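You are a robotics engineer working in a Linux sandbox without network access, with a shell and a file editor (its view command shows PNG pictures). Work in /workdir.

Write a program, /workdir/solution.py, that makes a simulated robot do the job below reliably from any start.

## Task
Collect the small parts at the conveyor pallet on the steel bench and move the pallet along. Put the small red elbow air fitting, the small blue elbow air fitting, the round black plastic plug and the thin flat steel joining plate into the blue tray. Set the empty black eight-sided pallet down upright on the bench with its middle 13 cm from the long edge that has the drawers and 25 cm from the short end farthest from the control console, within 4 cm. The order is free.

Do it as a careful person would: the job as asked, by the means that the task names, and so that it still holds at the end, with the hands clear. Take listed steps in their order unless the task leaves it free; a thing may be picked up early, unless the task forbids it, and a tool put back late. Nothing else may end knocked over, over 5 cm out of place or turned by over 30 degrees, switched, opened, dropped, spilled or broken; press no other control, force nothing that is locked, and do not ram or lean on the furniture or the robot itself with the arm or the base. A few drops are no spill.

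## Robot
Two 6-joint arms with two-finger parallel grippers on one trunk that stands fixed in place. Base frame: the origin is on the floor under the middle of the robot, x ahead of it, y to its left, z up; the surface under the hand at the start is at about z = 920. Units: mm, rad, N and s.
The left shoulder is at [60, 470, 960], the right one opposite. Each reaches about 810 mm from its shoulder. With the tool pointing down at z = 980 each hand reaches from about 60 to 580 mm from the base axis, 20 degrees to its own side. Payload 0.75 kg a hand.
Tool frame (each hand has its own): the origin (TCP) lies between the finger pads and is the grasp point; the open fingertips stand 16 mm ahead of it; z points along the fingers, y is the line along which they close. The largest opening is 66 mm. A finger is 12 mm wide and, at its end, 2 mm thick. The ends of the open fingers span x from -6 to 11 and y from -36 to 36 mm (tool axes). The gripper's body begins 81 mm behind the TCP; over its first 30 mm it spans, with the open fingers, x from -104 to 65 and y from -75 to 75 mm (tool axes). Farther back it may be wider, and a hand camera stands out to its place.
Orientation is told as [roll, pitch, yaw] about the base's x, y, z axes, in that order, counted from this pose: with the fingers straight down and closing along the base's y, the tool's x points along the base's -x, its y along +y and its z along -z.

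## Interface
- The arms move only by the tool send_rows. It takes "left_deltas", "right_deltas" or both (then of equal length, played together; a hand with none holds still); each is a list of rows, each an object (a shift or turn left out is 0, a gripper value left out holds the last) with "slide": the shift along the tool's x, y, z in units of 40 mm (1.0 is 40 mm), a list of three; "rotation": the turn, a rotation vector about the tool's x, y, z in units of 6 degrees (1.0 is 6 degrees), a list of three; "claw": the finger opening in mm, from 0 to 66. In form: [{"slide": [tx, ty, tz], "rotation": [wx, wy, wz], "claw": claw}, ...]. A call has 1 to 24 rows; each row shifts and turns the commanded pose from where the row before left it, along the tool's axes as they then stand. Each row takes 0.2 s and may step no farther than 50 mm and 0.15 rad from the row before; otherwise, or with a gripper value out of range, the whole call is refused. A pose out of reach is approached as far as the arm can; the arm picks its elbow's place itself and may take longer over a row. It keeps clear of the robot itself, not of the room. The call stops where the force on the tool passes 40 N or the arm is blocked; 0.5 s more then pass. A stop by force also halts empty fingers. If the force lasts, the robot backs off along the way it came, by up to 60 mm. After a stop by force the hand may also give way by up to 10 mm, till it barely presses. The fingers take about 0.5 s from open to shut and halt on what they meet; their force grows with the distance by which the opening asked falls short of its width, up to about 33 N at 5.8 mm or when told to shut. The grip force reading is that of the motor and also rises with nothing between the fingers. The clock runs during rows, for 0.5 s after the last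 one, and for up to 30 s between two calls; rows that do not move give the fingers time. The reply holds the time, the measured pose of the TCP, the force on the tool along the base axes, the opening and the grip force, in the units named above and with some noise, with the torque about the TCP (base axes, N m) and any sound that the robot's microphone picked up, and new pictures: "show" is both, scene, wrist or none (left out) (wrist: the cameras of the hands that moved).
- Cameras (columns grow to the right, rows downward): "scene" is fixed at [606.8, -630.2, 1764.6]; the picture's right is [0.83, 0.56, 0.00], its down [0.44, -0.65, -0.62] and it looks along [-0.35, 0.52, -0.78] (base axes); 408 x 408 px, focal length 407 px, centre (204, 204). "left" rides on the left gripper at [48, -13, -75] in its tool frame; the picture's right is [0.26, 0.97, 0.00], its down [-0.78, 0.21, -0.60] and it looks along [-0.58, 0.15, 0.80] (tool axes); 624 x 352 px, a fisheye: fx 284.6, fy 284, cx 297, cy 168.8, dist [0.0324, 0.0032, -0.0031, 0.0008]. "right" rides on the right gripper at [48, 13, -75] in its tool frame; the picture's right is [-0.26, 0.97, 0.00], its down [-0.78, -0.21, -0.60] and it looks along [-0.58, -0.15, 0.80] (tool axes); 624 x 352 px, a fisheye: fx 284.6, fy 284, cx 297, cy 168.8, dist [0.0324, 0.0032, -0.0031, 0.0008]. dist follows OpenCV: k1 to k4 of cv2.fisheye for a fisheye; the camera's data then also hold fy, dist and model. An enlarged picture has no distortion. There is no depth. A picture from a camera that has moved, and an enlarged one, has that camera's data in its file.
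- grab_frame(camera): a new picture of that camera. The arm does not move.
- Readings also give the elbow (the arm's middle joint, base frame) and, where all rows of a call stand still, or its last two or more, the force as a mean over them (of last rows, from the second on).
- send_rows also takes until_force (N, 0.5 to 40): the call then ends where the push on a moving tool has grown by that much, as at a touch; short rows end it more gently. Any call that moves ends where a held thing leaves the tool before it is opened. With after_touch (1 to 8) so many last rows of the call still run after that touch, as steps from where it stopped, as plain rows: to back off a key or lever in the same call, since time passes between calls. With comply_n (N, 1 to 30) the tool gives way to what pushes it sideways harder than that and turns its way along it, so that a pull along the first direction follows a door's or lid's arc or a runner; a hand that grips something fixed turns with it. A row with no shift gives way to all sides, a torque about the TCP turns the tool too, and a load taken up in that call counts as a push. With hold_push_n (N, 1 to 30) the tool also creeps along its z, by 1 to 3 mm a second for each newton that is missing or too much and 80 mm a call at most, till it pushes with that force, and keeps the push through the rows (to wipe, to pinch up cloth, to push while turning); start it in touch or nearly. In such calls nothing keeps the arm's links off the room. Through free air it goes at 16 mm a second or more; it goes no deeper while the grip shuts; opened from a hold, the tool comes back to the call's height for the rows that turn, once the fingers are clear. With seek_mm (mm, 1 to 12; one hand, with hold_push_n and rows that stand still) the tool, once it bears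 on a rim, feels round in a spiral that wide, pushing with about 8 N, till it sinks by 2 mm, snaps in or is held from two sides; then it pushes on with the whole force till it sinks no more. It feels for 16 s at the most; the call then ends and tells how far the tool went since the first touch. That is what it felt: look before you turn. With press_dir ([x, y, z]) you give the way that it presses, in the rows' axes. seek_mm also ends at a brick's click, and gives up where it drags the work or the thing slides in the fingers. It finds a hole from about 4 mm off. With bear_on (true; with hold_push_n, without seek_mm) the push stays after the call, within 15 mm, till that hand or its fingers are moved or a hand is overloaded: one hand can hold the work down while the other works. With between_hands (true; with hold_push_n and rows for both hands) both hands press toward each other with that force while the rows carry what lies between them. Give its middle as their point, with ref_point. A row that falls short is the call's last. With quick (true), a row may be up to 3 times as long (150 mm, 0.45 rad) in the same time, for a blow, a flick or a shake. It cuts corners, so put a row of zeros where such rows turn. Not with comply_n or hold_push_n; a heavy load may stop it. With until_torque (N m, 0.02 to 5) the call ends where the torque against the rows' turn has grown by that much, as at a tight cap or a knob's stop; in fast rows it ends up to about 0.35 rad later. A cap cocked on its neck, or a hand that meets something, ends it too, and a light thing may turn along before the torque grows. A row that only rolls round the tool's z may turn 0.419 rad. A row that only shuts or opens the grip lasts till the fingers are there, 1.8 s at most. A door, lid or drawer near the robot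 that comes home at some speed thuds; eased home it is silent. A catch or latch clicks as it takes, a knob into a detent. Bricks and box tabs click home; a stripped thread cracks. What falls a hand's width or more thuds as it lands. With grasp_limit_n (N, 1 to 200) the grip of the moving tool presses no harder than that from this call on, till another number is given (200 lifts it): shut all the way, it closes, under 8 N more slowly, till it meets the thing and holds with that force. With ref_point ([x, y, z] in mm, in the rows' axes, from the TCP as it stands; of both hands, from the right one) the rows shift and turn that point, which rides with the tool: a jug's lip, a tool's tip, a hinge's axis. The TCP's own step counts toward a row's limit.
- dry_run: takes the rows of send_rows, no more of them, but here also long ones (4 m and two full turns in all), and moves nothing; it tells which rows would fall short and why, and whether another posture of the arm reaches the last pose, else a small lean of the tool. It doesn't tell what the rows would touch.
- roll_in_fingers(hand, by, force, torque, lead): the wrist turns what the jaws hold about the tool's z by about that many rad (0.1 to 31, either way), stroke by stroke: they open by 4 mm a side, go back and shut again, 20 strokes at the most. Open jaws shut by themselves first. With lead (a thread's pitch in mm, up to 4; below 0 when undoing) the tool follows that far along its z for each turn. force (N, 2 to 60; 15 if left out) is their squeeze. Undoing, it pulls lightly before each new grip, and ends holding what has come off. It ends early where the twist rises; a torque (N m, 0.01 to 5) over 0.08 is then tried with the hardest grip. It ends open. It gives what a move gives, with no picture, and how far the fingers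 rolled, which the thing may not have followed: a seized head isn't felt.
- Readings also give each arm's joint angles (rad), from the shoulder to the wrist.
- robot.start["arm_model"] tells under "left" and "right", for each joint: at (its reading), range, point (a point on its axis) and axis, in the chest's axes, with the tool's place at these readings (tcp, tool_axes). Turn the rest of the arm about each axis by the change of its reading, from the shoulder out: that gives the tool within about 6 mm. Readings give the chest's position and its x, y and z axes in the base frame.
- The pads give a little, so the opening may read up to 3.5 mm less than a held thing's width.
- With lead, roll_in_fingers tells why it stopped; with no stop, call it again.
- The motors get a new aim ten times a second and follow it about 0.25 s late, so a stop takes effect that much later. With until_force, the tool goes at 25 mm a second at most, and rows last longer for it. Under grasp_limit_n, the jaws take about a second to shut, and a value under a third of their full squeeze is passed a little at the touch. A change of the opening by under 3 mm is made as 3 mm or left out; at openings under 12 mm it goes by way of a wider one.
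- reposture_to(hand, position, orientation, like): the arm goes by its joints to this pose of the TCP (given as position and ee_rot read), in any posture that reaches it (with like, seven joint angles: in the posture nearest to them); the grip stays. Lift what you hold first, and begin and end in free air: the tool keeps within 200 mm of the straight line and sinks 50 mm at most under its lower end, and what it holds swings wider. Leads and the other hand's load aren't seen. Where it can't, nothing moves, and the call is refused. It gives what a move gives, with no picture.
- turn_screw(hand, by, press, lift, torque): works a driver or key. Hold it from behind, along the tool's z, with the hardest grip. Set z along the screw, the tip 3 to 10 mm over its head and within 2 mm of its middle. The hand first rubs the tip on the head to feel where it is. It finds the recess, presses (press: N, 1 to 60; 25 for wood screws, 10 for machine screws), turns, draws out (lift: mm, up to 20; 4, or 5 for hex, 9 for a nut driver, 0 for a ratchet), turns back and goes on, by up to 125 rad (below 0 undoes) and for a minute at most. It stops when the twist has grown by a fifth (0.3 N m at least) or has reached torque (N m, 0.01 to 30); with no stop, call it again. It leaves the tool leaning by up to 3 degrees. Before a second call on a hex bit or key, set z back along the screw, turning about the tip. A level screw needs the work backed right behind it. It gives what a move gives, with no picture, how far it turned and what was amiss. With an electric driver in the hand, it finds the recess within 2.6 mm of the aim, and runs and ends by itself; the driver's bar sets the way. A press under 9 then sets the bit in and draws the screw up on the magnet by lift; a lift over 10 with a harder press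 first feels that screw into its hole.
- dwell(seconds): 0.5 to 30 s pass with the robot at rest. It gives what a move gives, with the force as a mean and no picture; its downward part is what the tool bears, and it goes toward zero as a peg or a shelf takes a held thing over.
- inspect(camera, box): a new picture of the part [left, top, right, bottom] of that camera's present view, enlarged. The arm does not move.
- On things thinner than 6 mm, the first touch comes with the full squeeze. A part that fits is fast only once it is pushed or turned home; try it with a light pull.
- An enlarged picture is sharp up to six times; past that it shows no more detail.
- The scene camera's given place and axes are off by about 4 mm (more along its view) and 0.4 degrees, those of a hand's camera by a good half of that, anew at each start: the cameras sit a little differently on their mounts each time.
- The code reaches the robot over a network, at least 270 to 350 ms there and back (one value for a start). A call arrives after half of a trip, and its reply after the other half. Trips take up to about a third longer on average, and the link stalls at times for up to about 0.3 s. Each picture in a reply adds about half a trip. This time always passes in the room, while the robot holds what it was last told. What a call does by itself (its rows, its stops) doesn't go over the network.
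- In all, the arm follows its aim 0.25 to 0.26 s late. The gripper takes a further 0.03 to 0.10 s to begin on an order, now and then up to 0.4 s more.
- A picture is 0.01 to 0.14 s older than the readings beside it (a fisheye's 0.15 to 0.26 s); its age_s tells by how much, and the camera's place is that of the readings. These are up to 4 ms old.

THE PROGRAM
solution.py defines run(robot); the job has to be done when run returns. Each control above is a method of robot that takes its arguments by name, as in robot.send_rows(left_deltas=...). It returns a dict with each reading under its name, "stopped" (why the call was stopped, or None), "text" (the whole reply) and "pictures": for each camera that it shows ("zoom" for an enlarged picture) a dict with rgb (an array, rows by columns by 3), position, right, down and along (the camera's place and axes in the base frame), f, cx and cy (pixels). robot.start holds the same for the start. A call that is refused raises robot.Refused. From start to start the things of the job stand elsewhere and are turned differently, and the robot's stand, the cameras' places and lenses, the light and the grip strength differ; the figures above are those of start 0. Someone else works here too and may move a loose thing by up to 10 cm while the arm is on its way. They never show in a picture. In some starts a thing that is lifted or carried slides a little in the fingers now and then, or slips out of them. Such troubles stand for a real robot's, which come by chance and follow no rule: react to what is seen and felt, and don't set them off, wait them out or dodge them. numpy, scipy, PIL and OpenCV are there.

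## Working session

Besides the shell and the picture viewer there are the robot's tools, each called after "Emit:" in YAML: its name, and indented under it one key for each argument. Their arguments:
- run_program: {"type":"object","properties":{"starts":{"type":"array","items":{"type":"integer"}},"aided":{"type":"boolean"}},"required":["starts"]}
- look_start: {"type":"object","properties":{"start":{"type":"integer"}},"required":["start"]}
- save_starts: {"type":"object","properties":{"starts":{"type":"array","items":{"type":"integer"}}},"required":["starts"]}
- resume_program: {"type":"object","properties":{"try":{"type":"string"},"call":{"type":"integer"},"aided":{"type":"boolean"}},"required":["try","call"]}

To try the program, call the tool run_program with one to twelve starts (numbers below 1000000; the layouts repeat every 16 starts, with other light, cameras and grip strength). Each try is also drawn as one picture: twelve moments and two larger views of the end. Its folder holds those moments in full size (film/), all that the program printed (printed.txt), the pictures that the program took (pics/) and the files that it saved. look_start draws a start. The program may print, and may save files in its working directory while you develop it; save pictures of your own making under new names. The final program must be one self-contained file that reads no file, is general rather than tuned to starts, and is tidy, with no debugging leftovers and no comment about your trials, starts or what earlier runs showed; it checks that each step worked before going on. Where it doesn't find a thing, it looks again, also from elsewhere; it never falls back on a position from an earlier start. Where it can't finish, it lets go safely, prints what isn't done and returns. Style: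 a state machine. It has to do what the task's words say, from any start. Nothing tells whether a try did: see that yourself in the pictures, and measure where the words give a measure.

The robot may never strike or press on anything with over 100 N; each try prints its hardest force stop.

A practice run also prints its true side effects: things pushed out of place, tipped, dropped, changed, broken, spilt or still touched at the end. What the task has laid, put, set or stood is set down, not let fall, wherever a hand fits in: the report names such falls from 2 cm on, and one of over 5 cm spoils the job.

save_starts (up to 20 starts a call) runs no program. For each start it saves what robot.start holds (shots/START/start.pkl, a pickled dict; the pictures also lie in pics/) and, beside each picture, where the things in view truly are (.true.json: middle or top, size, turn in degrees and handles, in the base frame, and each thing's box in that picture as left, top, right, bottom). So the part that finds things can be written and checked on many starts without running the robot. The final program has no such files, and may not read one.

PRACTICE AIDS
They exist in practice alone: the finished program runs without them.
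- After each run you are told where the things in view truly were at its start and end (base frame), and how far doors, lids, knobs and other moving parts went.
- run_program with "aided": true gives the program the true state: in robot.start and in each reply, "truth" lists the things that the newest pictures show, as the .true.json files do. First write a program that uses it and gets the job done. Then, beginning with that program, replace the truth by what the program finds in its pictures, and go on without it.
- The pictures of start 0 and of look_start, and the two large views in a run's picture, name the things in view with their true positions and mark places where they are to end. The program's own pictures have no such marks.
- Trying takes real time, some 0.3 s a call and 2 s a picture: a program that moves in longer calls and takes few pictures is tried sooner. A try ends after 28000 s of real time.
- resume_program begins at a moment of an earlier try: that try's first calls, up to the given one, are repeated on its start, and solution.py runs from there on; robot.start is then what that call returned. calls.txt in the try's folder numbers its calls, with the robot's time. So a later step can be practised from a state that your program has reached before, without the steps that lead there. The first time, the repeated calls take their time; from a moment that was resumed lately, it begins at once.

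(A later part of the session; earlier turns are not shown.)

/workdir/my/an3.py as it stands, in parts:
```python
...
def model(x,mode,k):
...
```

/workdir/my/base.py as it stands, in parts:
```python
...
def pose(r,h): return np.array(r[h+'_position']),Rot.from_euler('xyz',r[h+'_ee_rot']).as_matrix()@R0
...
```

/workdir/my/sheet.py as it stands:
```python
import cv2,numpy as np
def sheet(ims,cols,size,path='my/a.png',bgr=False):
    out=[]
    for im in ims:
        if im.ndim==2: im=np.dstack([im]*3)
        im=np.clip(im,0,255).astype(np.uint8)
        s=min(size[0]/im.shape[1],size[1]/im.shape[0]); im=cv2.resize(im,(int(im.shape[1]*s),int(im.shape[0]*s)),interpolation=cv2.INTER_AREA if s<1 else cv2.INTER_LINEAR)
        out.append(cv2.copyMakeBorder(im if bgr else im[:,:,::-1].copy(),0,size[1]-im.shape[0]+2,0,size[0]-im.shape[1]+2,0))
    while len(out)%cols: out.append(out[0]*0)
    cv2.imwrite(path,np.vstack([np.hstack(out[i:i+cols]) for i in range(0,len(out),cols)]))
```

View /workdir/my/a.png

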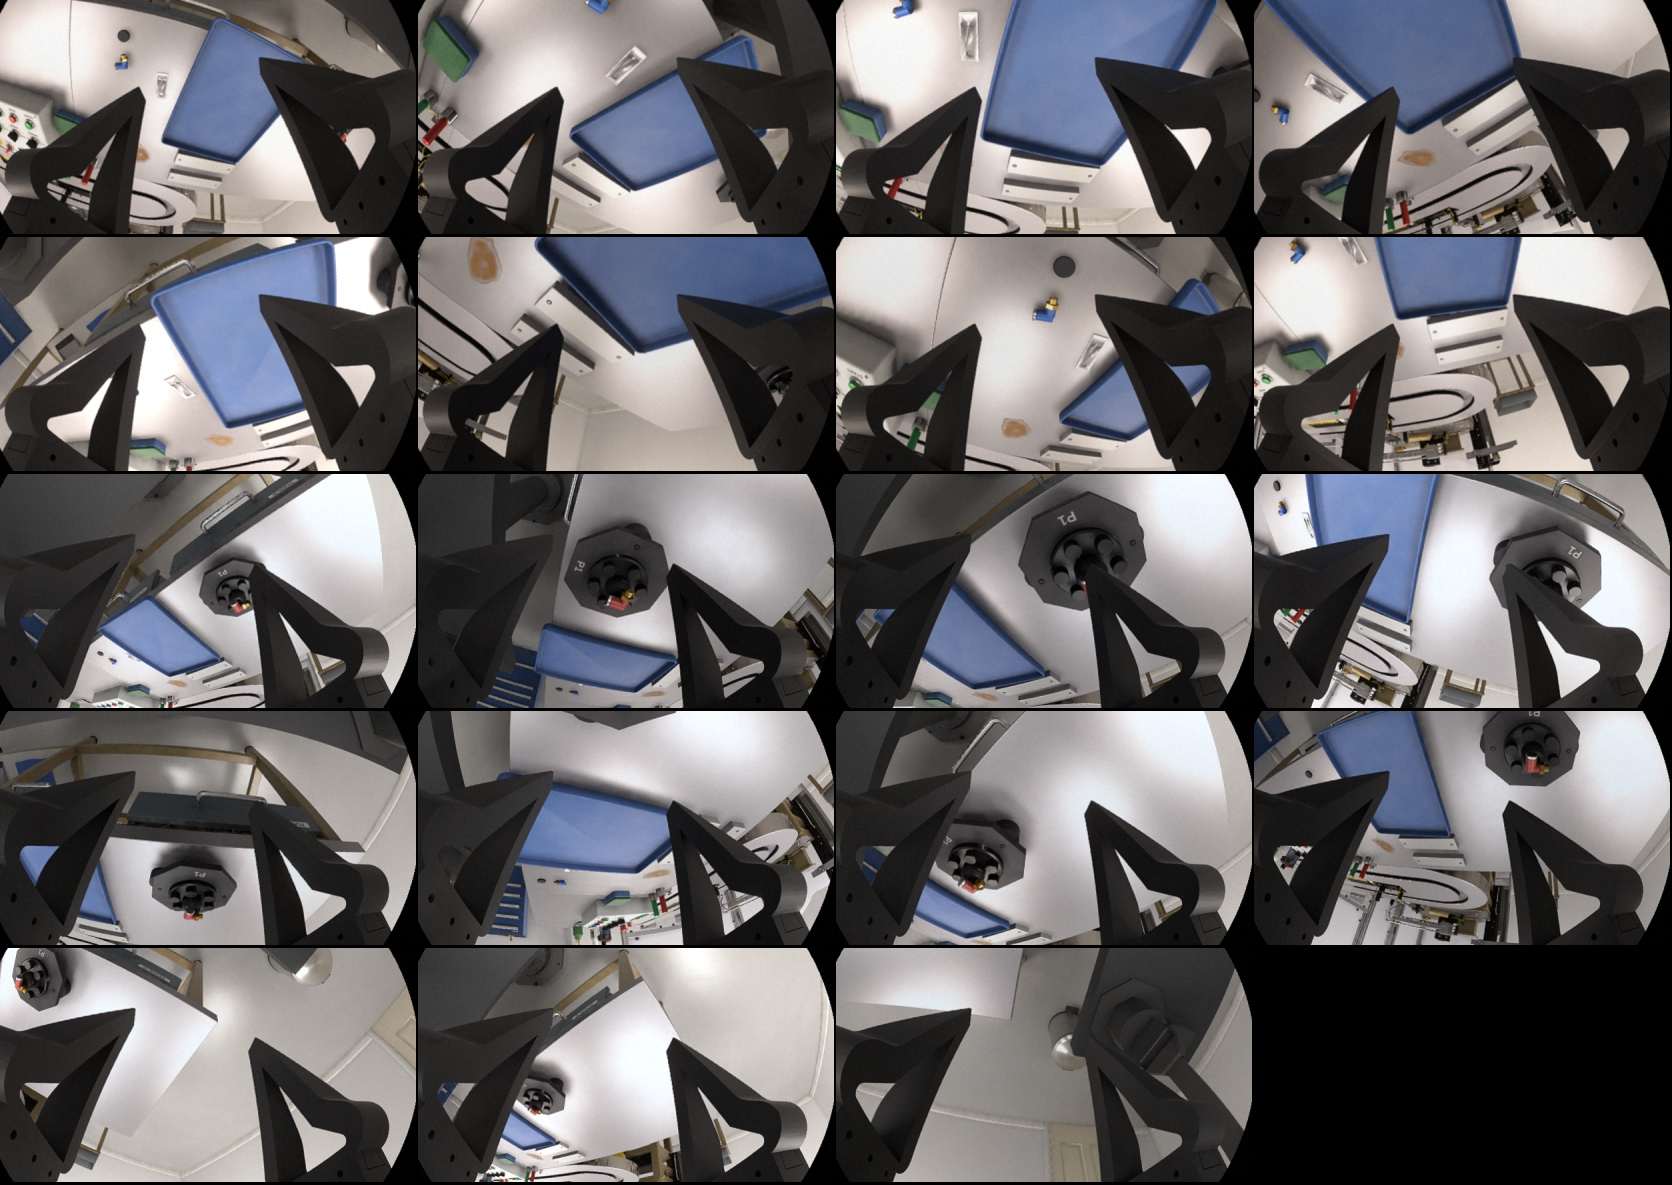

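```bash
mkdir -p /workdir/src; cd /workdir; cat > src/a_head.py <<'E'
"""Collects four small parts into the blue tray and moves the pallet along the bench.

Each arm first learns its true pose by looking at the tray from several sides. Every
thing is then found with the scene camera, measured with the hand's camera just before
it is gripped, carried low, set down and checked. Units: mm, rad, N; base frame.
"""
import cv2
import numpy as np
from scipy.optimize import least_squares
from scipy.spatial.transform import Rotation

BENCH = 920.0                      # height of the bench top
UP = np.array([0.0, 0.0, 1.0])
FINGERS_DOWN = np.diag([-1.0, 1.0, -1.0])
TIP = np.array([5.0, 0.0, 16.0])   # middle of the fingertips, tool frame
OPEN = 66.0

TRAY_HALF = np.array([160.0, 110.0])
TRAY_WALL = np.array([[0.0, 20.0], [-1.5, 22.0], [-0.5, 4.0], [-4.0, 0.0]])  # outward, height
TRAY_FLOOR = 3.0


# ---------------------------------------------------------------- geometry

def turn(vector):
    """Rotation matrix of a rotation vector."""
    return cv2.Rodrigues(np.asarray(vector, float))[0]


def turn_between(first, second):
    """Rotation vector (base axes) that takes one orientation to another."""
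    return Rotation.from_matrix(second @ first.T).as_rotvec()


def heading(angle):
    return np.array([np.cos(angle), np.sin(angle)])


def bearing(vector):
    return np.arctan2(vector[1], vector[0])


def wrap(angle, period=2 * np.pi):
    return (angle + period / 2) % period - period / 2


def at(xy, height):
    """The point at this height above the bench."""
    return np.array([xy[0], xy[1], BENCH + height])


def to_local(pose, xy):
    """Points in the axes of a thing that stands at pose = (x, y, yaw)."""
    return (np.asarray(xy)[..., :2] - pose[:2]) @ turn(UP * pose[2])[:2, :2]


def to_world(pose, xy):
    return np.asarray(xy) @ turn(UP * pose[2])[:2, :2].T + pose[:2]


class Chain:
    """Kinematics of one arm, from the model that the robot gives."""

    JOINTS = [0, 1, 3, 4, 5, 6]

    def __init__(self, model, chest, chest_axes):
        axes = np.array(chest_axes).T
        self.zero = np.array(model['at'])[self.JOINTS]
        self.limits = np.array(model['range'])[self.JOINTS]
        self.points = np.array(model['point'])[self.JOINTS] @ axes.T + chest
        self.axes = np.array(model['axis'])[self.JOINTS] @ axes.T
        self.axes /= np.linalg.norm(self.axes, axis=1, keepdims=True)
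        self.tcp = axes @ model['tcp'] + chest
        self.tool = Rotation.from_matrix(axes @ np.array(model['tool_axes']).T).as_matrix()

    def forward(self, q):
        """Position, orientation and Jacobian of the tool."""
        rot, shift, axes, points = np.eye(3), np.zeros(3), [], []
        for axis, point, angle in zip(self.axes, self.points, q - self.zero):
            axes.append(rot @ axis)
            points.append(rot @ point + shift)
            rot = rot @ turn(axis * angle)
            shift = points[-1] - rot @ point
        position = rot @ self.tcp + shift
        axes = np.array(axes)
        return position, rot @ self.tool, np.vstack([np.cross(axes, position - points).T, axes.T])

    def inverse(self, position, rot, q):
        """Joint angles near q that reach the pose, or None."""
        q = np.array(q, float)
        for _ in range(30):
            here, now, jacobian = self.forward(q)
            error = np.r_[position - here, turn_between(now, rot)]
            if np.abs(error * [1, 1, 1, 300, 300, 300]).max() < 0.01:
                return q
            step = np.linalg.lstsq(jacobian, error, rcond=None)[0]
            q += step / max(1.0, np.abs(step).max() / 0.4)
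        return None


# ---------------------------------------------------------------- pictures

class View:
    """A picture with the place and axes of its camera."""

    def __init__(self, picture):
        self.lens = picture
        self.position = np.array(picture['position'], float)
        axes = np.array([picture['right'], picture['down'], picture['along']], float).T
        self.axes = Rotation.from_matrix(axes).as_matrix()
        self.fisheye = picture.get('model') == 'fisheye'
        self.focal = np.array([picture['f'], picture.get('fy', picture['f'])], float)
        self.centre = np.array([picture['cx'], picture['cy']], float) - 0.5
        self.rgb = balanced(picture['rgb'])
        self.free = np.ones(self.rgb.shape[:2], np.uint8)  # 0 where the fingers hide the view

    def bend(self, angle):
        k = self.lens['dist']
        return angle * np.polyval([k[3], k[2], k[1], k[0], 1.0], angle * angle)

    def pixels(self, rays):
        """Pixels of directions given in the camera's axes."""
        if self.fisheye:
            side = np.hypot(rays[..., 0], rays[..., 1]) + 1e-9
            scale = self.bend(np.minimum(np.arctan2(side, rays[..., 2]), 1.6)) / side
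        else:
            scale = 1.0 / np.maximum(rays[..., 2], 1e-3)
        return rays[..., :2] * scale[..., None] * self.focal + self.centre

    def project(self, points):
        return self.pixels((np.asarray(points) - self.position) @ self.axes)

    def rays(self, pixels):
        """Unit directions, in the camera's axes, of pixels."""
        flat = (np.asarray(pixels, float) - self.centre) / self.focal
        radius = np.linalg.norm(flat, axis=-1, keepdims=True) + 1e-9
        if self.fisheye:
            angle = radius.copy()
            for _ in range(6):
                angle *= radius / self.bend(angle)
        else:
            angle = np.arctan(radius)
        return np.concatenate([flat / radius * np.sin(angle), np.cos(angle)], axis=-1)

    def ground(self, pixels, height):
        """Where the pixels' rays meet the level plane at this height above the bench."""
        rays = self.rays(pixels) @ self.axes.T
        reach = (BENCH + height - self.position[2]) / np.minimum(rays[..., 2:], -1e-3)
        return (self.position + rays * reach)[..., :2]


def balanced(rgb):
    """The picture as floats, with the camera's colour cast taken out."""
    rgb = np.asarray(rgb, np.float32)
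    sample = rgb[::3, ::3].reshape(-1, 3)
    high, low = sample.max(axis=1), sample.min(axis=1)
    grey = sample[(low > 70) & (high < 250) & (high - low < 0.2 * high)]
    if len(grey) < 200:
        return rgb
    cast = np.median(grey / grey.mean(axis=1, keepdims=True), axis=0)
    return np.minimum(rgb / cast, 255.0 / cast.max()).astype(np.float32)


def blobs(mask, least=1):
    """The connected parts of a mask with at least so many pixels, largest first."""
    count, labels, stats, _ = cv2.connectedComponentsWithStats(mask.astype(np.uint8))
    order = sorted(range(1, count), key=lambda i: -stats[i, cv2.CC_STAT_AREA])
    return [labels == i for i in order if stats[i, cv2.CC_STAT_AREA] >= least]


def grown(mask, by):
    size = 2 * int(round(abs(by))) + 1
    disc = cv2.getStructuringElement(cv2.MORPH_ELLIPSE, (size, size))
    return (cv2.dilate if by > 0 else cv2.erode)(mask.astype(np.uint8), disc) > 0


def middle(mask):
    rows, columns = np.nonzero(mask)
    return np.array([columns.mean(), rows.mean()])


def sample(image, pixels):
    pixels = np.asarray(pixels, np.float32)
    flat = pixels.reshape(len(pixels), -1, 2)
    values = cv2.remap(image, flat[..., 0], flat[..., 1], cv2.INTER_LINEAR)
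    return values.reshape(pixels.shape[:-1] + image.shape[2:])
E
cat > src/b_tray.py <<'E'


# ---------------------------------------------------------------- the tray

def blue_mask(rgb):
    red, green, blue = np.moveaxis(cv2.GaussianBlur(rgb, (0, 0), 0.7), 2, 0)
    return (blue - red > np.maximum(28, 0.19 * blue)) & (blue > green + 8)


def tray_outline(view, tray, count=90):
    """Rays (camera axes) to the rim of the blue patches that lie about the tray's pose."""
    mask = np.zeros(view.free.shape, bool)
    for blob in blobs(blue_mask(view.rgb) & (view.free > 0), 500):
        pixels = np.argwhere(blob)[::20, ::-1]
        inside = np.abs(to_local(tray, view.ground(pixels, 10))) < TRAY_HALF + 20
        if inside.all(axis=1).mean() > 0.5:
            mask |= blob
    contours = cv2.findContours(mask.astype(np.uint8), cv2.RETR_EXTERNAL, cv2.CHAIN_APPROX_NONE)[0]
    if not contours:
        return np.zeros((0, 3))
    pixels = np.vstack(contours)[:, 0]
    clear = grown(np.pad(view.free, 1), -4)[1:-1, 1:-1]
    pixels = pixels[clear[pixels[:, 1], pixels[:, 0]]]
    return view.rays(pixels[::max(5, len(pixels) // count)])


def outline_misfit(rays, position, tray):
    """Angle by which each ray (base axes) passes outside the tray's silhouette."""
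    walls = np.array([heading(tray[2] + k * np.pi / 2) for k in range(4)])
    outward = np.tile(TRAY_HALF, 2)[:, None] + TRAY_WALL[:, 0] - (walls @ (position[:2] - tray[:2]))[:, None]
    limit = np.arctan2(outward, position[2] - BENCH - TRAY_WALL[:, 1]).max(axis=1)
    across, down = rays[:, :2] @ walls.T, -rays[:, 2:]
    return (across * np.cos(limit) - down * np.sin(limit)).max(axis=1)


def find_tray(view):
    """The tray's pose (x, y, yaw) from a picture that shows most of it, or None."""
    best = None
    for blob in blobs(blue_mask(view.rgb) & (view.free > 0), 500)[:4]:
        points = view.ground(np.argwhere(blob)[::3, ::-1], 15).astype(np.float32)
        centre, size, angle = cv2.minAreaRect(points)
        if not (200 < max(size) < 400 and 120 < min(size) < 280 and centre[0] > 200):
            continue
        for quarter in (0, 90):
            tray = np.r_[centre, np.radians(angle + quarter)]
            rays = tray_outline(view, tray, 200) @ view.axes.T
            if len(rays) < 20:
                continue

            def misfit(pose):
                return outline_misfit(rays, view.position, pose) * view.focal[0]
            for scale in (10, 1.5):
                tray = least_squares(misfit, tray, loss='cauchy', f_scale=scale, x_scale=[1, 1, 0.01]).x
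            share = np.mean(np.abs(misfit(tray)) < 2.5)
            if share > 0.5 and (best is None or share > best[0]):
                best = share, tray
    return best and best[1]
E
cat > src/c_calib.py <<'E'


# ---------------------------------------------------------------- true pose of an arm

class Truing:
    """How an arm's true pose and its camera's differ from what the motors tell.

    The errors are six joint offsets, the sag of three joints under the arm's weight,
    and a shift and a turn of the camera on its mount.
    """

    SPREAD = np.r_[[0.05] * 6, [0.02] * 3, [2.5] * 3, [0.005] * 3]
    SAGGING = [1, 2, 4]

    def __init__(self, chain, tool, view):
        self.chain = chain
        position, rot = tool
        self.mount = rot.T @ (view.position - position), rot.T @ view.axes
        self.errors = np.zeros(len(self.SPREAD))

    def joints_of(self, view, near):
        """The joint angles that were read when a picture was taken."""
        rot = view.axes @ self.mount[1].T
        return self.chain.inverse(view.position - rot @ self.mount[0], rot, near)

    def lever(self, q):
        """How much each sagging joint lifts the hand, as a measure of its load."""
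        return self.chain.forward(q)[2][2, self.SAGGING] / 400

    def offsets(self, lever, errors):
        offsets = errors[:6].copy()
        offsets[self.SAGGING] -= errors[6:9] * lever
        return offsets

    def tool(self, q):
        """The tool's true pose at these read joint angles."""
        return self.chain.forward(q + self.offsets(self.lever(q), self.errors))[:2]

    def on_mount(self, errors):
        return self.mount[0] + errors[9:12], turn(errors[12:15]) @ self.mount[1]

    def camera(self, q, errors, lever):
        position, rot, _ = self.chain.forward(q + self.offsets(lever, errors))
        shift, axes = self.on_mount(errors)
        return position + rot @ shift, rot @ axes
E
cat > my/t_cal.py <<'E'
import sys,pickle,time; sys.path.insert(0,'my')
for f in ('a_head','b_tray','c_calib'): exec(open(f'src/{f}.py').read())
from sheet import sheet
np.set_printoptions(precision=1,suppress=True,linewidth=200)
def tool(r,h): return np.array(r[h+'_position']),Rotation.from_euler('xyz',r[h+'_ee_rot']).as_matrix()@FINGERS_DOWN
def TT(t): return {x['name']+('R' if x['name']=='air fitting' and x['centre'][2]>980 else ''):x for x in t}
def load(s,h):
    L=pickle.load(open(f'runs/006_start{s}/log.pkl','rb')); st=L[0]['start']
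    ch=Chain(st['arm_model'][h],np.array(st['chest position']),st['chest axes']); tr=Truing(ch,tool(st,h),View(st['pictures'][h]))
    E=[e for e in L if e.get('h')==h and e.get('tag') in('cal','near')]
    V=[View(e['pic']) for e in E]; Q=[tr.joints_of(v,np.array(e['r2'][h+'_joint angles'])[ch.JOINTS]) for v,e in zip(V,E)]
    mx=np.max([v.rgb.mean(2) for v in V[:8]],0); free=grown(mx>110,-1)
    for v in V: v.free=free.astype(np.uint8)
    return L,st,tr,E,V,Q,mx
if __name__=='__main__':
  ims=[]
  for s in (17,22,24,30,36,43):
    for h in ('right','left'):
        L,st,tr,E,V,Q,mx=load(s,h); T=TT(st['truth']); tt=np.r_[T['hub tray']['centre'][:2],np.radians(T['hub tray']['yaw'])]
        t0=find_tray(View([e for e in L if e.get('tag')=='scene'][0]['pic']))
        O=[tray_outline(v,t0) for v in V]; lev=[tr.lever(q) for q in Q]
        def res(x,idx):
            o=[]
            for i in idx:
                c,R=tr.camera(Q[i],x[:15],lev[i]); o.append(outline_misfit(O[i]@R.T,c,x[15:])*284)
            return np.concatenate(o)
        def fit(idx):
            x=np.r_[np.zeros(15),t0]; sp=np.r_[tr.SPREAD,0.5,0.5,0.005]
            for sc in (30,10,3,1):
                def f(x):
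                    r=res(x,idx); return np.r_[np.sign(r)*np.sqrt(np.log1p((r/sc)**2))*0.4,(x-np.r_[np.zeros(15),tt])/sp]
                x=least_squares(f,x,x_scale=sp).x
            return x
        t=time.time(); x=fit(range(len(V))); r=res(x,range(len(V)))
        print(s,h,'tray err',(t0-tt)[:2],'n',len(r),'med %.2f in %.2f'%(np.median(abs(r)),np.mean(abs(r)<1.5)),'dq',x[:6]*1000,'sag',x[6:9]*1000,'cam',x[9:12],x[12:15]*1000,'%.1fs'%(time.time()-t))
        if s==int(sys.argv[1]):
            for i in range(8):
                im=V[i].rgb.copy(); im[V[i].free==0]*=0.3; ri=res(x,[i])
                for u,e in zip(V[i].pixels(O[i]),ri): cv2.circle(im,(int(u[0]),int(u[1])),2,(0,255,0) if abs(e)<0.8 else (255,0,0) if e>0 else (255,255,0),-1)
                ims.append(im)
  sheet(ims,4,(500,282))
E
python3 my/t_cal.py 22
```

```text
17 right tray err [2.  5.4] n 989 med 0.61 in 0.84 dq [ 12.6  -6.6  18.8 -27.9 -31.3  52.6] sag [-6.9  5.1 26.4] cam [ 1.6 -0.8  1.8] [-2.2 -2.6  0.8] 1.4s
17 left tray err [2.  5.4] n 731 med 0.51 in 0.85 dq [-10.4 -23.   35.1  28.3 -36.4   6.1] sag [ 3.3 -5.8  3.3] cam [4.4 3.4 2.7] [-2.4  1.  -0.9] 0.9s
22 right tray err [ 5.  -0.1] n 895 med 0.44 in 0.93 dq [  0.8  28.9  -6.7 -24.3  17.5 -22.2] sag [-14.9   8.5 -11.6] cam [-4.9 -1.   1.9] [-1.1 -1.5 -0.3] 1.2s
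22 left tray err [ 5.  -0.1] n 792 med 0.44 in 0.87 dq [-10.3 -13.9  18.2  13.5  -4.4   9.7] sag [-2.   0.4  6.8] cam [2.6 0.7 1.3] [ 3.4 -0.7 -0.4] 0.9s
24 right tray err [-1.  -8.6] n 823 med 0.32 in 0.96 dq [-10.3  -3.6  -0.3  21.4   6.3 -24.7] sag [-1.2 -1.1  8.2] cam [0.4 0.6 0.7] [ 2.5 -3.1 -0.3] 0.8s
24 left tray err [-1.  -8.6] n 685 med 0.52 in 0.83 dq [-11.2 -13.2  25.6  10.5  -1.   32.5] sag [-2.1 -1.9  6.5] cam [3.  2.8 1.3] [-0.2  1.7 -1. ] 0.9s
30 right tray err [-9.1  1.1] n 980 med 0.63 in 0.82 dq [-14.    0.3   9.   17.4  31.   16.5] sag [-4.1 -6.  -6.7] cam [1.8 0.4 1.9] [6.1 0.7 0.2] 1.4s
30 left tray err [-9.1  1.1] n 727 med 0.71 in 0.77 dq [  9.1 -23.7  33.   -8.8 -52.4   8.8] sag [-4.7  8.5 19.1] cam [5.1 0.2 1.8] [ 3.4 -0.7 -0.4] 1.2s
36 right tray err [-9.1 -2.9] n 922 med 0.44 in 0.91 dq [-33.2 -23.7  28.7  79.  -16.  -26.8] sag [ 3.8 -6.9 27.7] cam [ 0.5 -0.4  1.4] [-2.1 -1.6 -0.2] 1.1s
36 left tray err [-9.1 -2.9] n 808 med 0.51 in 0.86 dq [  0.6 -22.5  36.1  -8.6 -18.6 -32.1] sag [ 1.7 -8.3  5.7] cam [ 1.3 -0.1  3.6] [-0.2 -3.6  0.3] 0.9s
43 right tray err [-8.1 -7.6] n 954 med 0.42 in 0.95 dq [-22.1  17.5   3.2  19.5  26.4  16.8] sag [-10.4  -4.3  -6.3] cam [-3.4 -4.2  0.5] [-0.5  0.4  0.8] 1.2s
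43 left tray err [-8.1 -7.6] n 664 med 0.73 in 0.84 dq [ -9.9  -6.9  17.7 -15.6  33.2  30.9] sag [-11.6  11.3  30.8] cam [ 4.5 -1.5  1.9] [-1.2  0.9 -0.3] 1.1s
```

View /workdir/my/a.png

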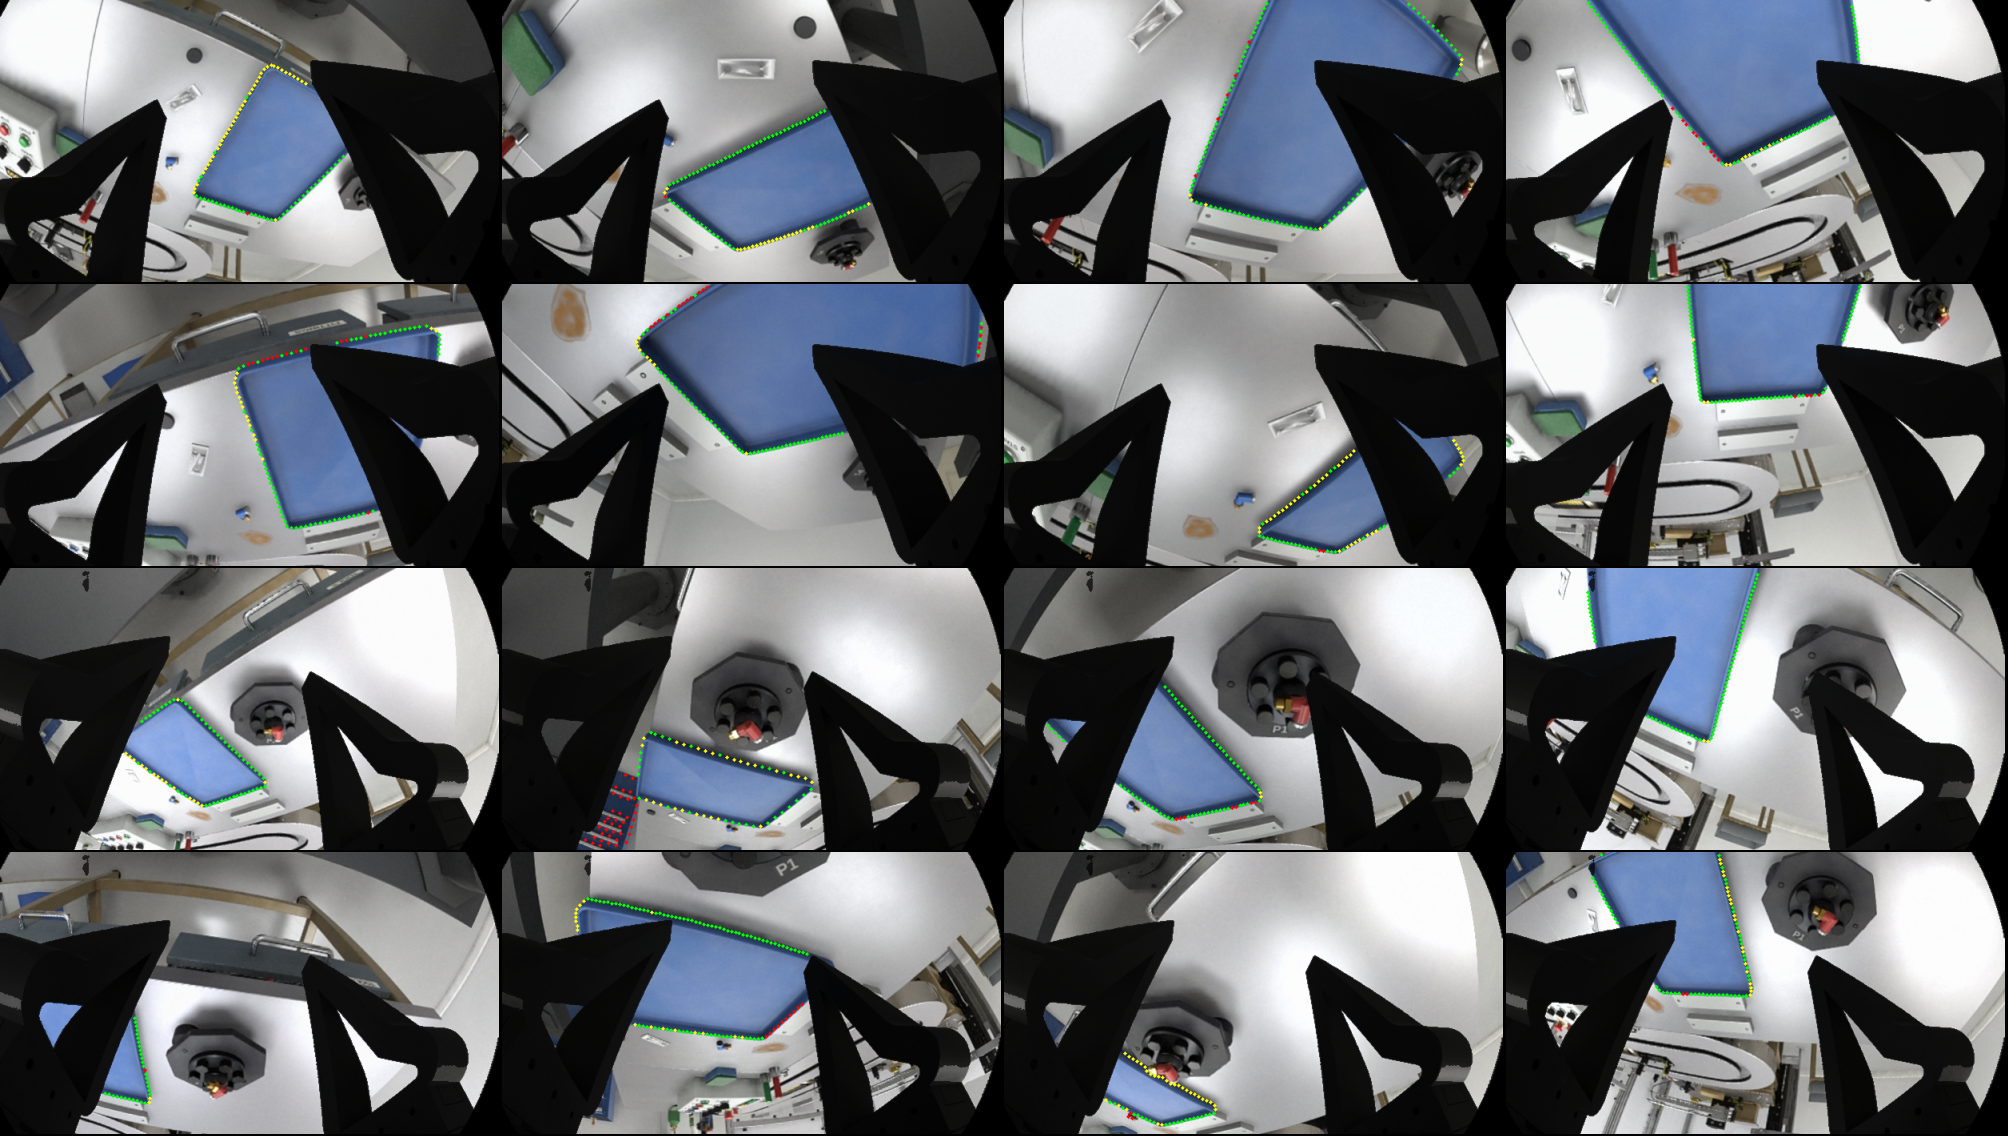

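```bash
cd /workdir; cat > my/t_cal2.py <<'E'
exec(open('my/t_cal.py').read().split("if __name__")[0])
from scipy.sparse import lil_matrix
D=[]
for s in (17,22,24,30,36,43):
    for h in ('right','left'):
        L,st,tr,E,V,Q,mx=load(s,h); T=TT(st['truth']); tt=np.r_[T['hub tray']['centre'][:2],np.radians(T['hub tray']['yaw'])]
        O=[tray_outline(v,tt,60) for v in V]; lev=[tr.lever(q) for q in Q]
        qc=[tr.chain.inverse(*e['cmd'],q) for e,q in zip(E,Q)]; dirs=np.sign(np.diff(np.array([qc[0]*0]+qc),axis=0))
        D.append((tr,Q,O,lev,tt,dirs,s,h))
def res(d,x,g):
    global TRAY_WALL
    tr,Q,O,lev,tt,dirs,_,_=d; o=[]
    TRAY_WALL=np.array([[g[0],g[1]],[g[0]-1.5,g[1]+1.5],[g[2],g[3]],[g[2]-g[4],0]])
    for i in range(len(Q)):
        e=x[:15].copy(); e[:6]+=g[6:12]*dirs[i]/1000; e[6:9]+=g[12:15]/1000
        c,R=tr.camera(Q[i],e,lev[i]); o.append(outline_misfit(O[i]@R.T,c,x[15:])*284+g[5])
    return np.concatenate(o)
sp=np.r_[Truing.SPREAD,0.5,0.5,0.005]
def f(d,x,g,sc):
    r=res(d,x,g); return np.r_[np.sign(r)*np.sqrt(np.log1p((r/sc)**2))*0.6,(x-np.r_[np.zeros(15),d[4]])/sp]
g=np.r_[0,20,-0.5,4,3,0.5,np.zeros(9)]; X=[]
for d in D:
    x=np.r_[np.zeros(15),d[4]]
    for sc in (30,8,2): x=least_squares(lambda x:f(d,x,g,sc),x,x_scale=sp,max_nfev=15).x
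    X.append(x)
from scipy.optimize._numdiff import approx_derivative as AD
for name,free in (('wall',list(range(6))),('+backlash',list(range(15)))):
  for it in range(8):
    H=np.diag(1/np.r_[2,2,3,3,3,1,[10]*6,[20]*3][free]**2); b=H@(np.r_[0,20,-0.5,4,3,0.5,np.zeros(9)][free]-g[free]); S=[]; cost=0
    for d,x in zip(D,X):
        r=f(d,x,g,1); cost+=r@r; A=AD(lambda x:f(d,x,g,1),x,method='2-point',abs_step=sp*1e-3)
        def fg(u):
            gg=g.copy(); gg[free]=u; return f(d,x,gg,1)
        B=AD(fg,g[free],method='2-point',abs_step=1e-3); Ai=np.linalg.inv(A.T@A)
        H+=B.T@B-B.T@A@Ai@A.T@B; b+=-B.T@r+B.T@A@Ai@A.T@r; S.append((Ai@A.T@r,Ai@A.T@B))
    dg=np.linalg.solve(H,b); g[free]+=dg
    for x,(a,Bm) in zip(X,S): x+=-a-Bm@dg
  print(name,cost,np.round(g,2).tolist())
  for d,x in zip(D,X):
    r=res(d,x,g); print('  ',d[6],d[7],'med %.2f in %.2f'%(np.median(abs(r)),np.mean(abs(r)<1.5)),'sag',x[6:9]*1000,'cam',x[9:12],x[12:15]*1000)
E
time python3 my/t_cal2.py
```

```text
wall 1343.454009598656 [1.27, 17.44, 0.99, 2.22, 1.66, 1.59, 0.0, 0.0, 0.0, 0.0, 0.0, 0.0, 0.0, 0.0, 0.0]
   17 right med 0.47 in 0.88 sag [ -1.5 -14.4  29.7] cam [ 0.9 -1.7  0.7] [-2.3 -0.9  0.8]
   17 left med 0.37 in 0.93 sag [  4.  -23.5  16.5] cam [ 2.6  2.9 -0.1] [-3.3  1.5 -0.9]
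   22 right med 0.36 in 0.97 sag [-10.9   3.8 -13.5] cam [-6.  -0.3  2.1] [ 2.2  2.3 -0.7]
   22 left med 0.35 in 0.91 sag [ -2.4 -13.   19.4] cam [ 0.8  0.3 -1.9] [ 2.2 -0.1  0. ]
   24 right med 0.37 in 0.96 sag [  1.  -10.8   6. ] cam [-0.1  0.6 -0.4] [ 4.  -0.1 -0.5]
   24 left med 0.32 in 0.92 sag [ -4.5 -14.8  22.7] cam [ 1.1  2.5 -0.9] [-0.5  1.8 -0.7]
   30 right med 0.49 in 0.85 sag [ -2.2 -20.5  -8.4] cam [ 0.7 -0.8  0.2] [3.6 3.2 0.2]
   30 left med 0.60 in 0.87 sag [ -5.4 -11.1  32.9] cam [ 4.5  0.4 -0.5] [ 3.3 -0.7 -0.1]
   36 right med 0.35 in 0.94 sag [  2.5 -16.9  28.5] cam [0.2 0.3 1.9] [ 2.4 -0.5 -0.5]
   36 left med 0.34 in 0.94 sag [ -2.6 -21.4  33.3] cam [-0.4 -0.4  1.3] [-0.6 -2.3  0.6]
   43 right med 0.36 in 0.95 sag [ -7.1 -17.7  -2.8] cam [-4.3 -4.1 -0.4] [2.2 5.1 0.6]
   43 left med 0.39 in 0.95 sag [-8.8 -5.5 40.6] cam [ 3.6 -1.6  1.8] [-2.5  1.3  0.1]
+backlash 1352.7230616830818 [1.0, 17.02, 0.89, 1.71, 0.96, 1.57, -0.27, -0.01, 0.27, 0.11, 0.23, 0.66, -19.55, -51.7, 44.31]
   17 right med 0.48 in 0.88 sag [22.8  6.  15.4] cam [ 1.  -1.7 -0. ] [-2.8 -1.3  0.8]
   17 left med 0.36 in 0.93 sag [26.2 -3.7  9.4] cam [ 2.7  2.8 -0.8] [-2.7  0.1 -0.5]
   22 right med 0.39 in 0.96 sag [ 10.1  37.3 -35.2] cam [-5.6 -0.7  1.8] [ 0.7  1.1 -0.6]
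   22 left med 0.36 in 0.91 sag [19.7  9.9 10.2] cam [ 1.   0.2 -2.5] [ 2.7 -1.3  0. ]
   24 right med 0.37 in 0.97 sag [ 25.8  11.  -10.4] cam [-0.   0.5 -1.2] [ 3.  -0.5 -0.5]
   24 left med 0.29 in 0.92 sag [17.7  8.9 12.2] cam [ 1.6  2.5 -1.7] [-0.2  0.3 -0.7]
   30 right med 0.53 in 0.86 sag [ 22.   -3.  -20.9] cam [ 1.  -1.2 -0.3] [2.5 1.6 0.2]
   30 left med 0.58 in 0.88 sag [18.9  3.4 27.7] cam [ 4.9  0.7 -1.2] [ 4.1 -1.9 -0.2]
   36 right med 0.35 in 0.93 sag [23.4 11.1  8.9] cam [0.6 0.2 1. ] [ 1.6 -2.2 -0.4]
   36 left med 0.32 in 0.95 sag [21.8 -4.1 23.7] cam [-0.1 -0.3  0.5] [-0.  -3.4  0.6]
   43 right med 0.34 in 0.95 sag [ 17.7   6.7 -24.5] cam [-4.3 -4.1 -0.8] [1.9 4.5 0.6]
   43 left med 0.36 in 0.94 sag [16.6 11.1 28.8] cam [ 3.9 -1.4  1.1] [-2.   0.5 -0. ]
real	0m21.119s
user	0m29.058s
sys	0m0.168s
```

```bash
cd /workdir; cat > my/t_fing.py <<'E'
exec(open('my/t_cal.py').read().split("if __name__")[0])
import glob
acc={'left':[],'right':[]}; ims=[]
for f in sorted(glob.glob('runs/006_*/log.pkl')):
    L=pickle.load(open(f,'rb')); st=L[0]['start']
    for e in L:
        if e.get('tag')=='fingers':
            h=e['cam']; v=View(e['pic']); p,R=tool(st,h); v0=View(st['pictures'][h]); t=R.T@(v0.position-p); A=R.T@v0.axes
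            y,x=np.meshgrid(np.arange(-50,50,0.125),np.arange(25,-20,-0.125)); X=np.stack([x,y,x*0+16],-1)
            im=sample(v.rgb,v.pixels((X-t)@A)); im=255*(im/255)**0.6
            for xx in (0,10): cv2.line(im,(0,(25-xx)*8),(800,(25-xx)*8),(255,0,0))
            for yy in (-33,33): cv2.line(im,((yy+50)*8,0),((yy+50)*8,400),(255,0,0))
            ims.append(im); print(h,t,end=';')
sheet(ims,4,(400,180))
E
python3 my/t_fing.py
```

```text
right [ 48.1  11.9 -75.3];left [ 47.5 -12.4 -75.3];right [ 48.1  13.4 -74.9];left [ 47.4 -12.8 -75. ];right [ 48.1  11.9 -74.7];left [ 47.6 -12.4 -75.2];right [ 48.1  12.8 -75.1];left [ 47.4 -13.1 -75. ];right [ 48.   13.1 -74.8];left [ 48.  -12.8 -75.1];right [ 48.4  13.2 -75.1];left [ 47.4 -12.9 -75.2];
```

View /workdir/my/a.png

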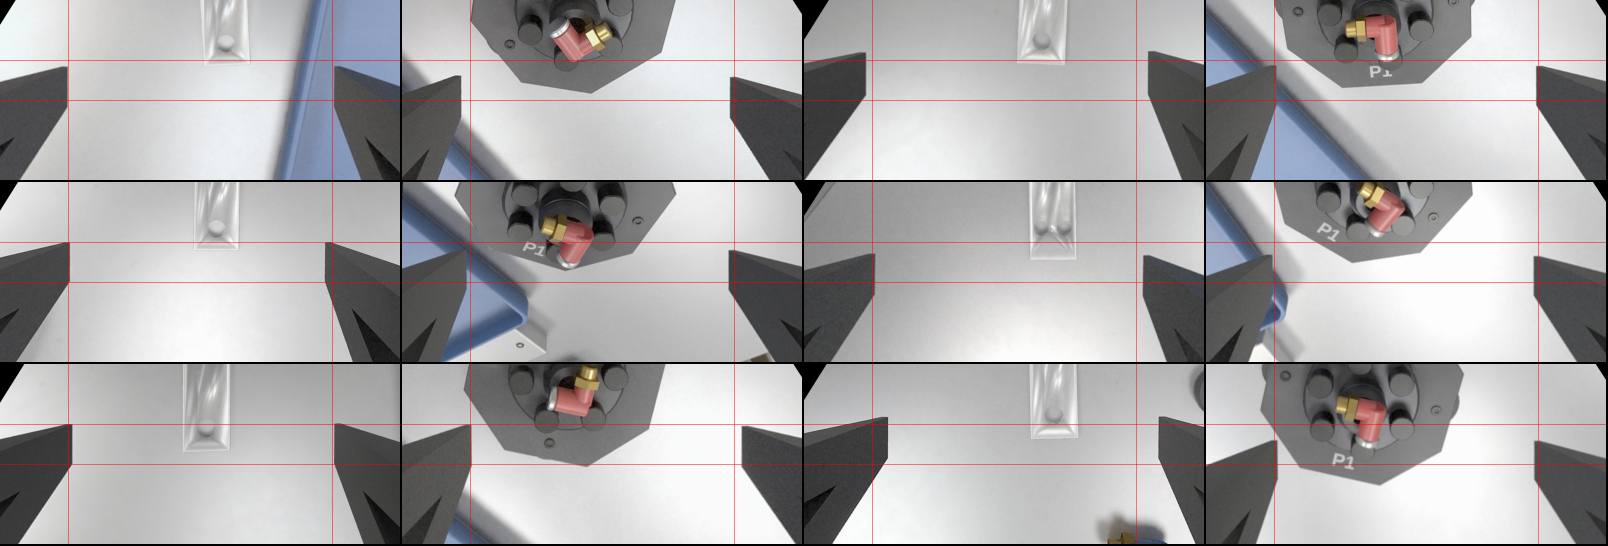

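```bash
cd /workdir; python3 -c "
import sys; sys.path.insert(0,'my')
from sheet import *; import pickle
ims=[]
for s in (17,22,24,30,36,43):
    L=pickle.load(open(f'runs/006_start{s}/log.pkl','rb'))
    z=[e['pic']['rgb'] for e in L if e.get('tag','')[:2]=='z ']
    ims+=[z[i] for i in (1,3,4,5,7,8)]
sheet(ims,6,(310,310))
"
```

```text
(no output)
```

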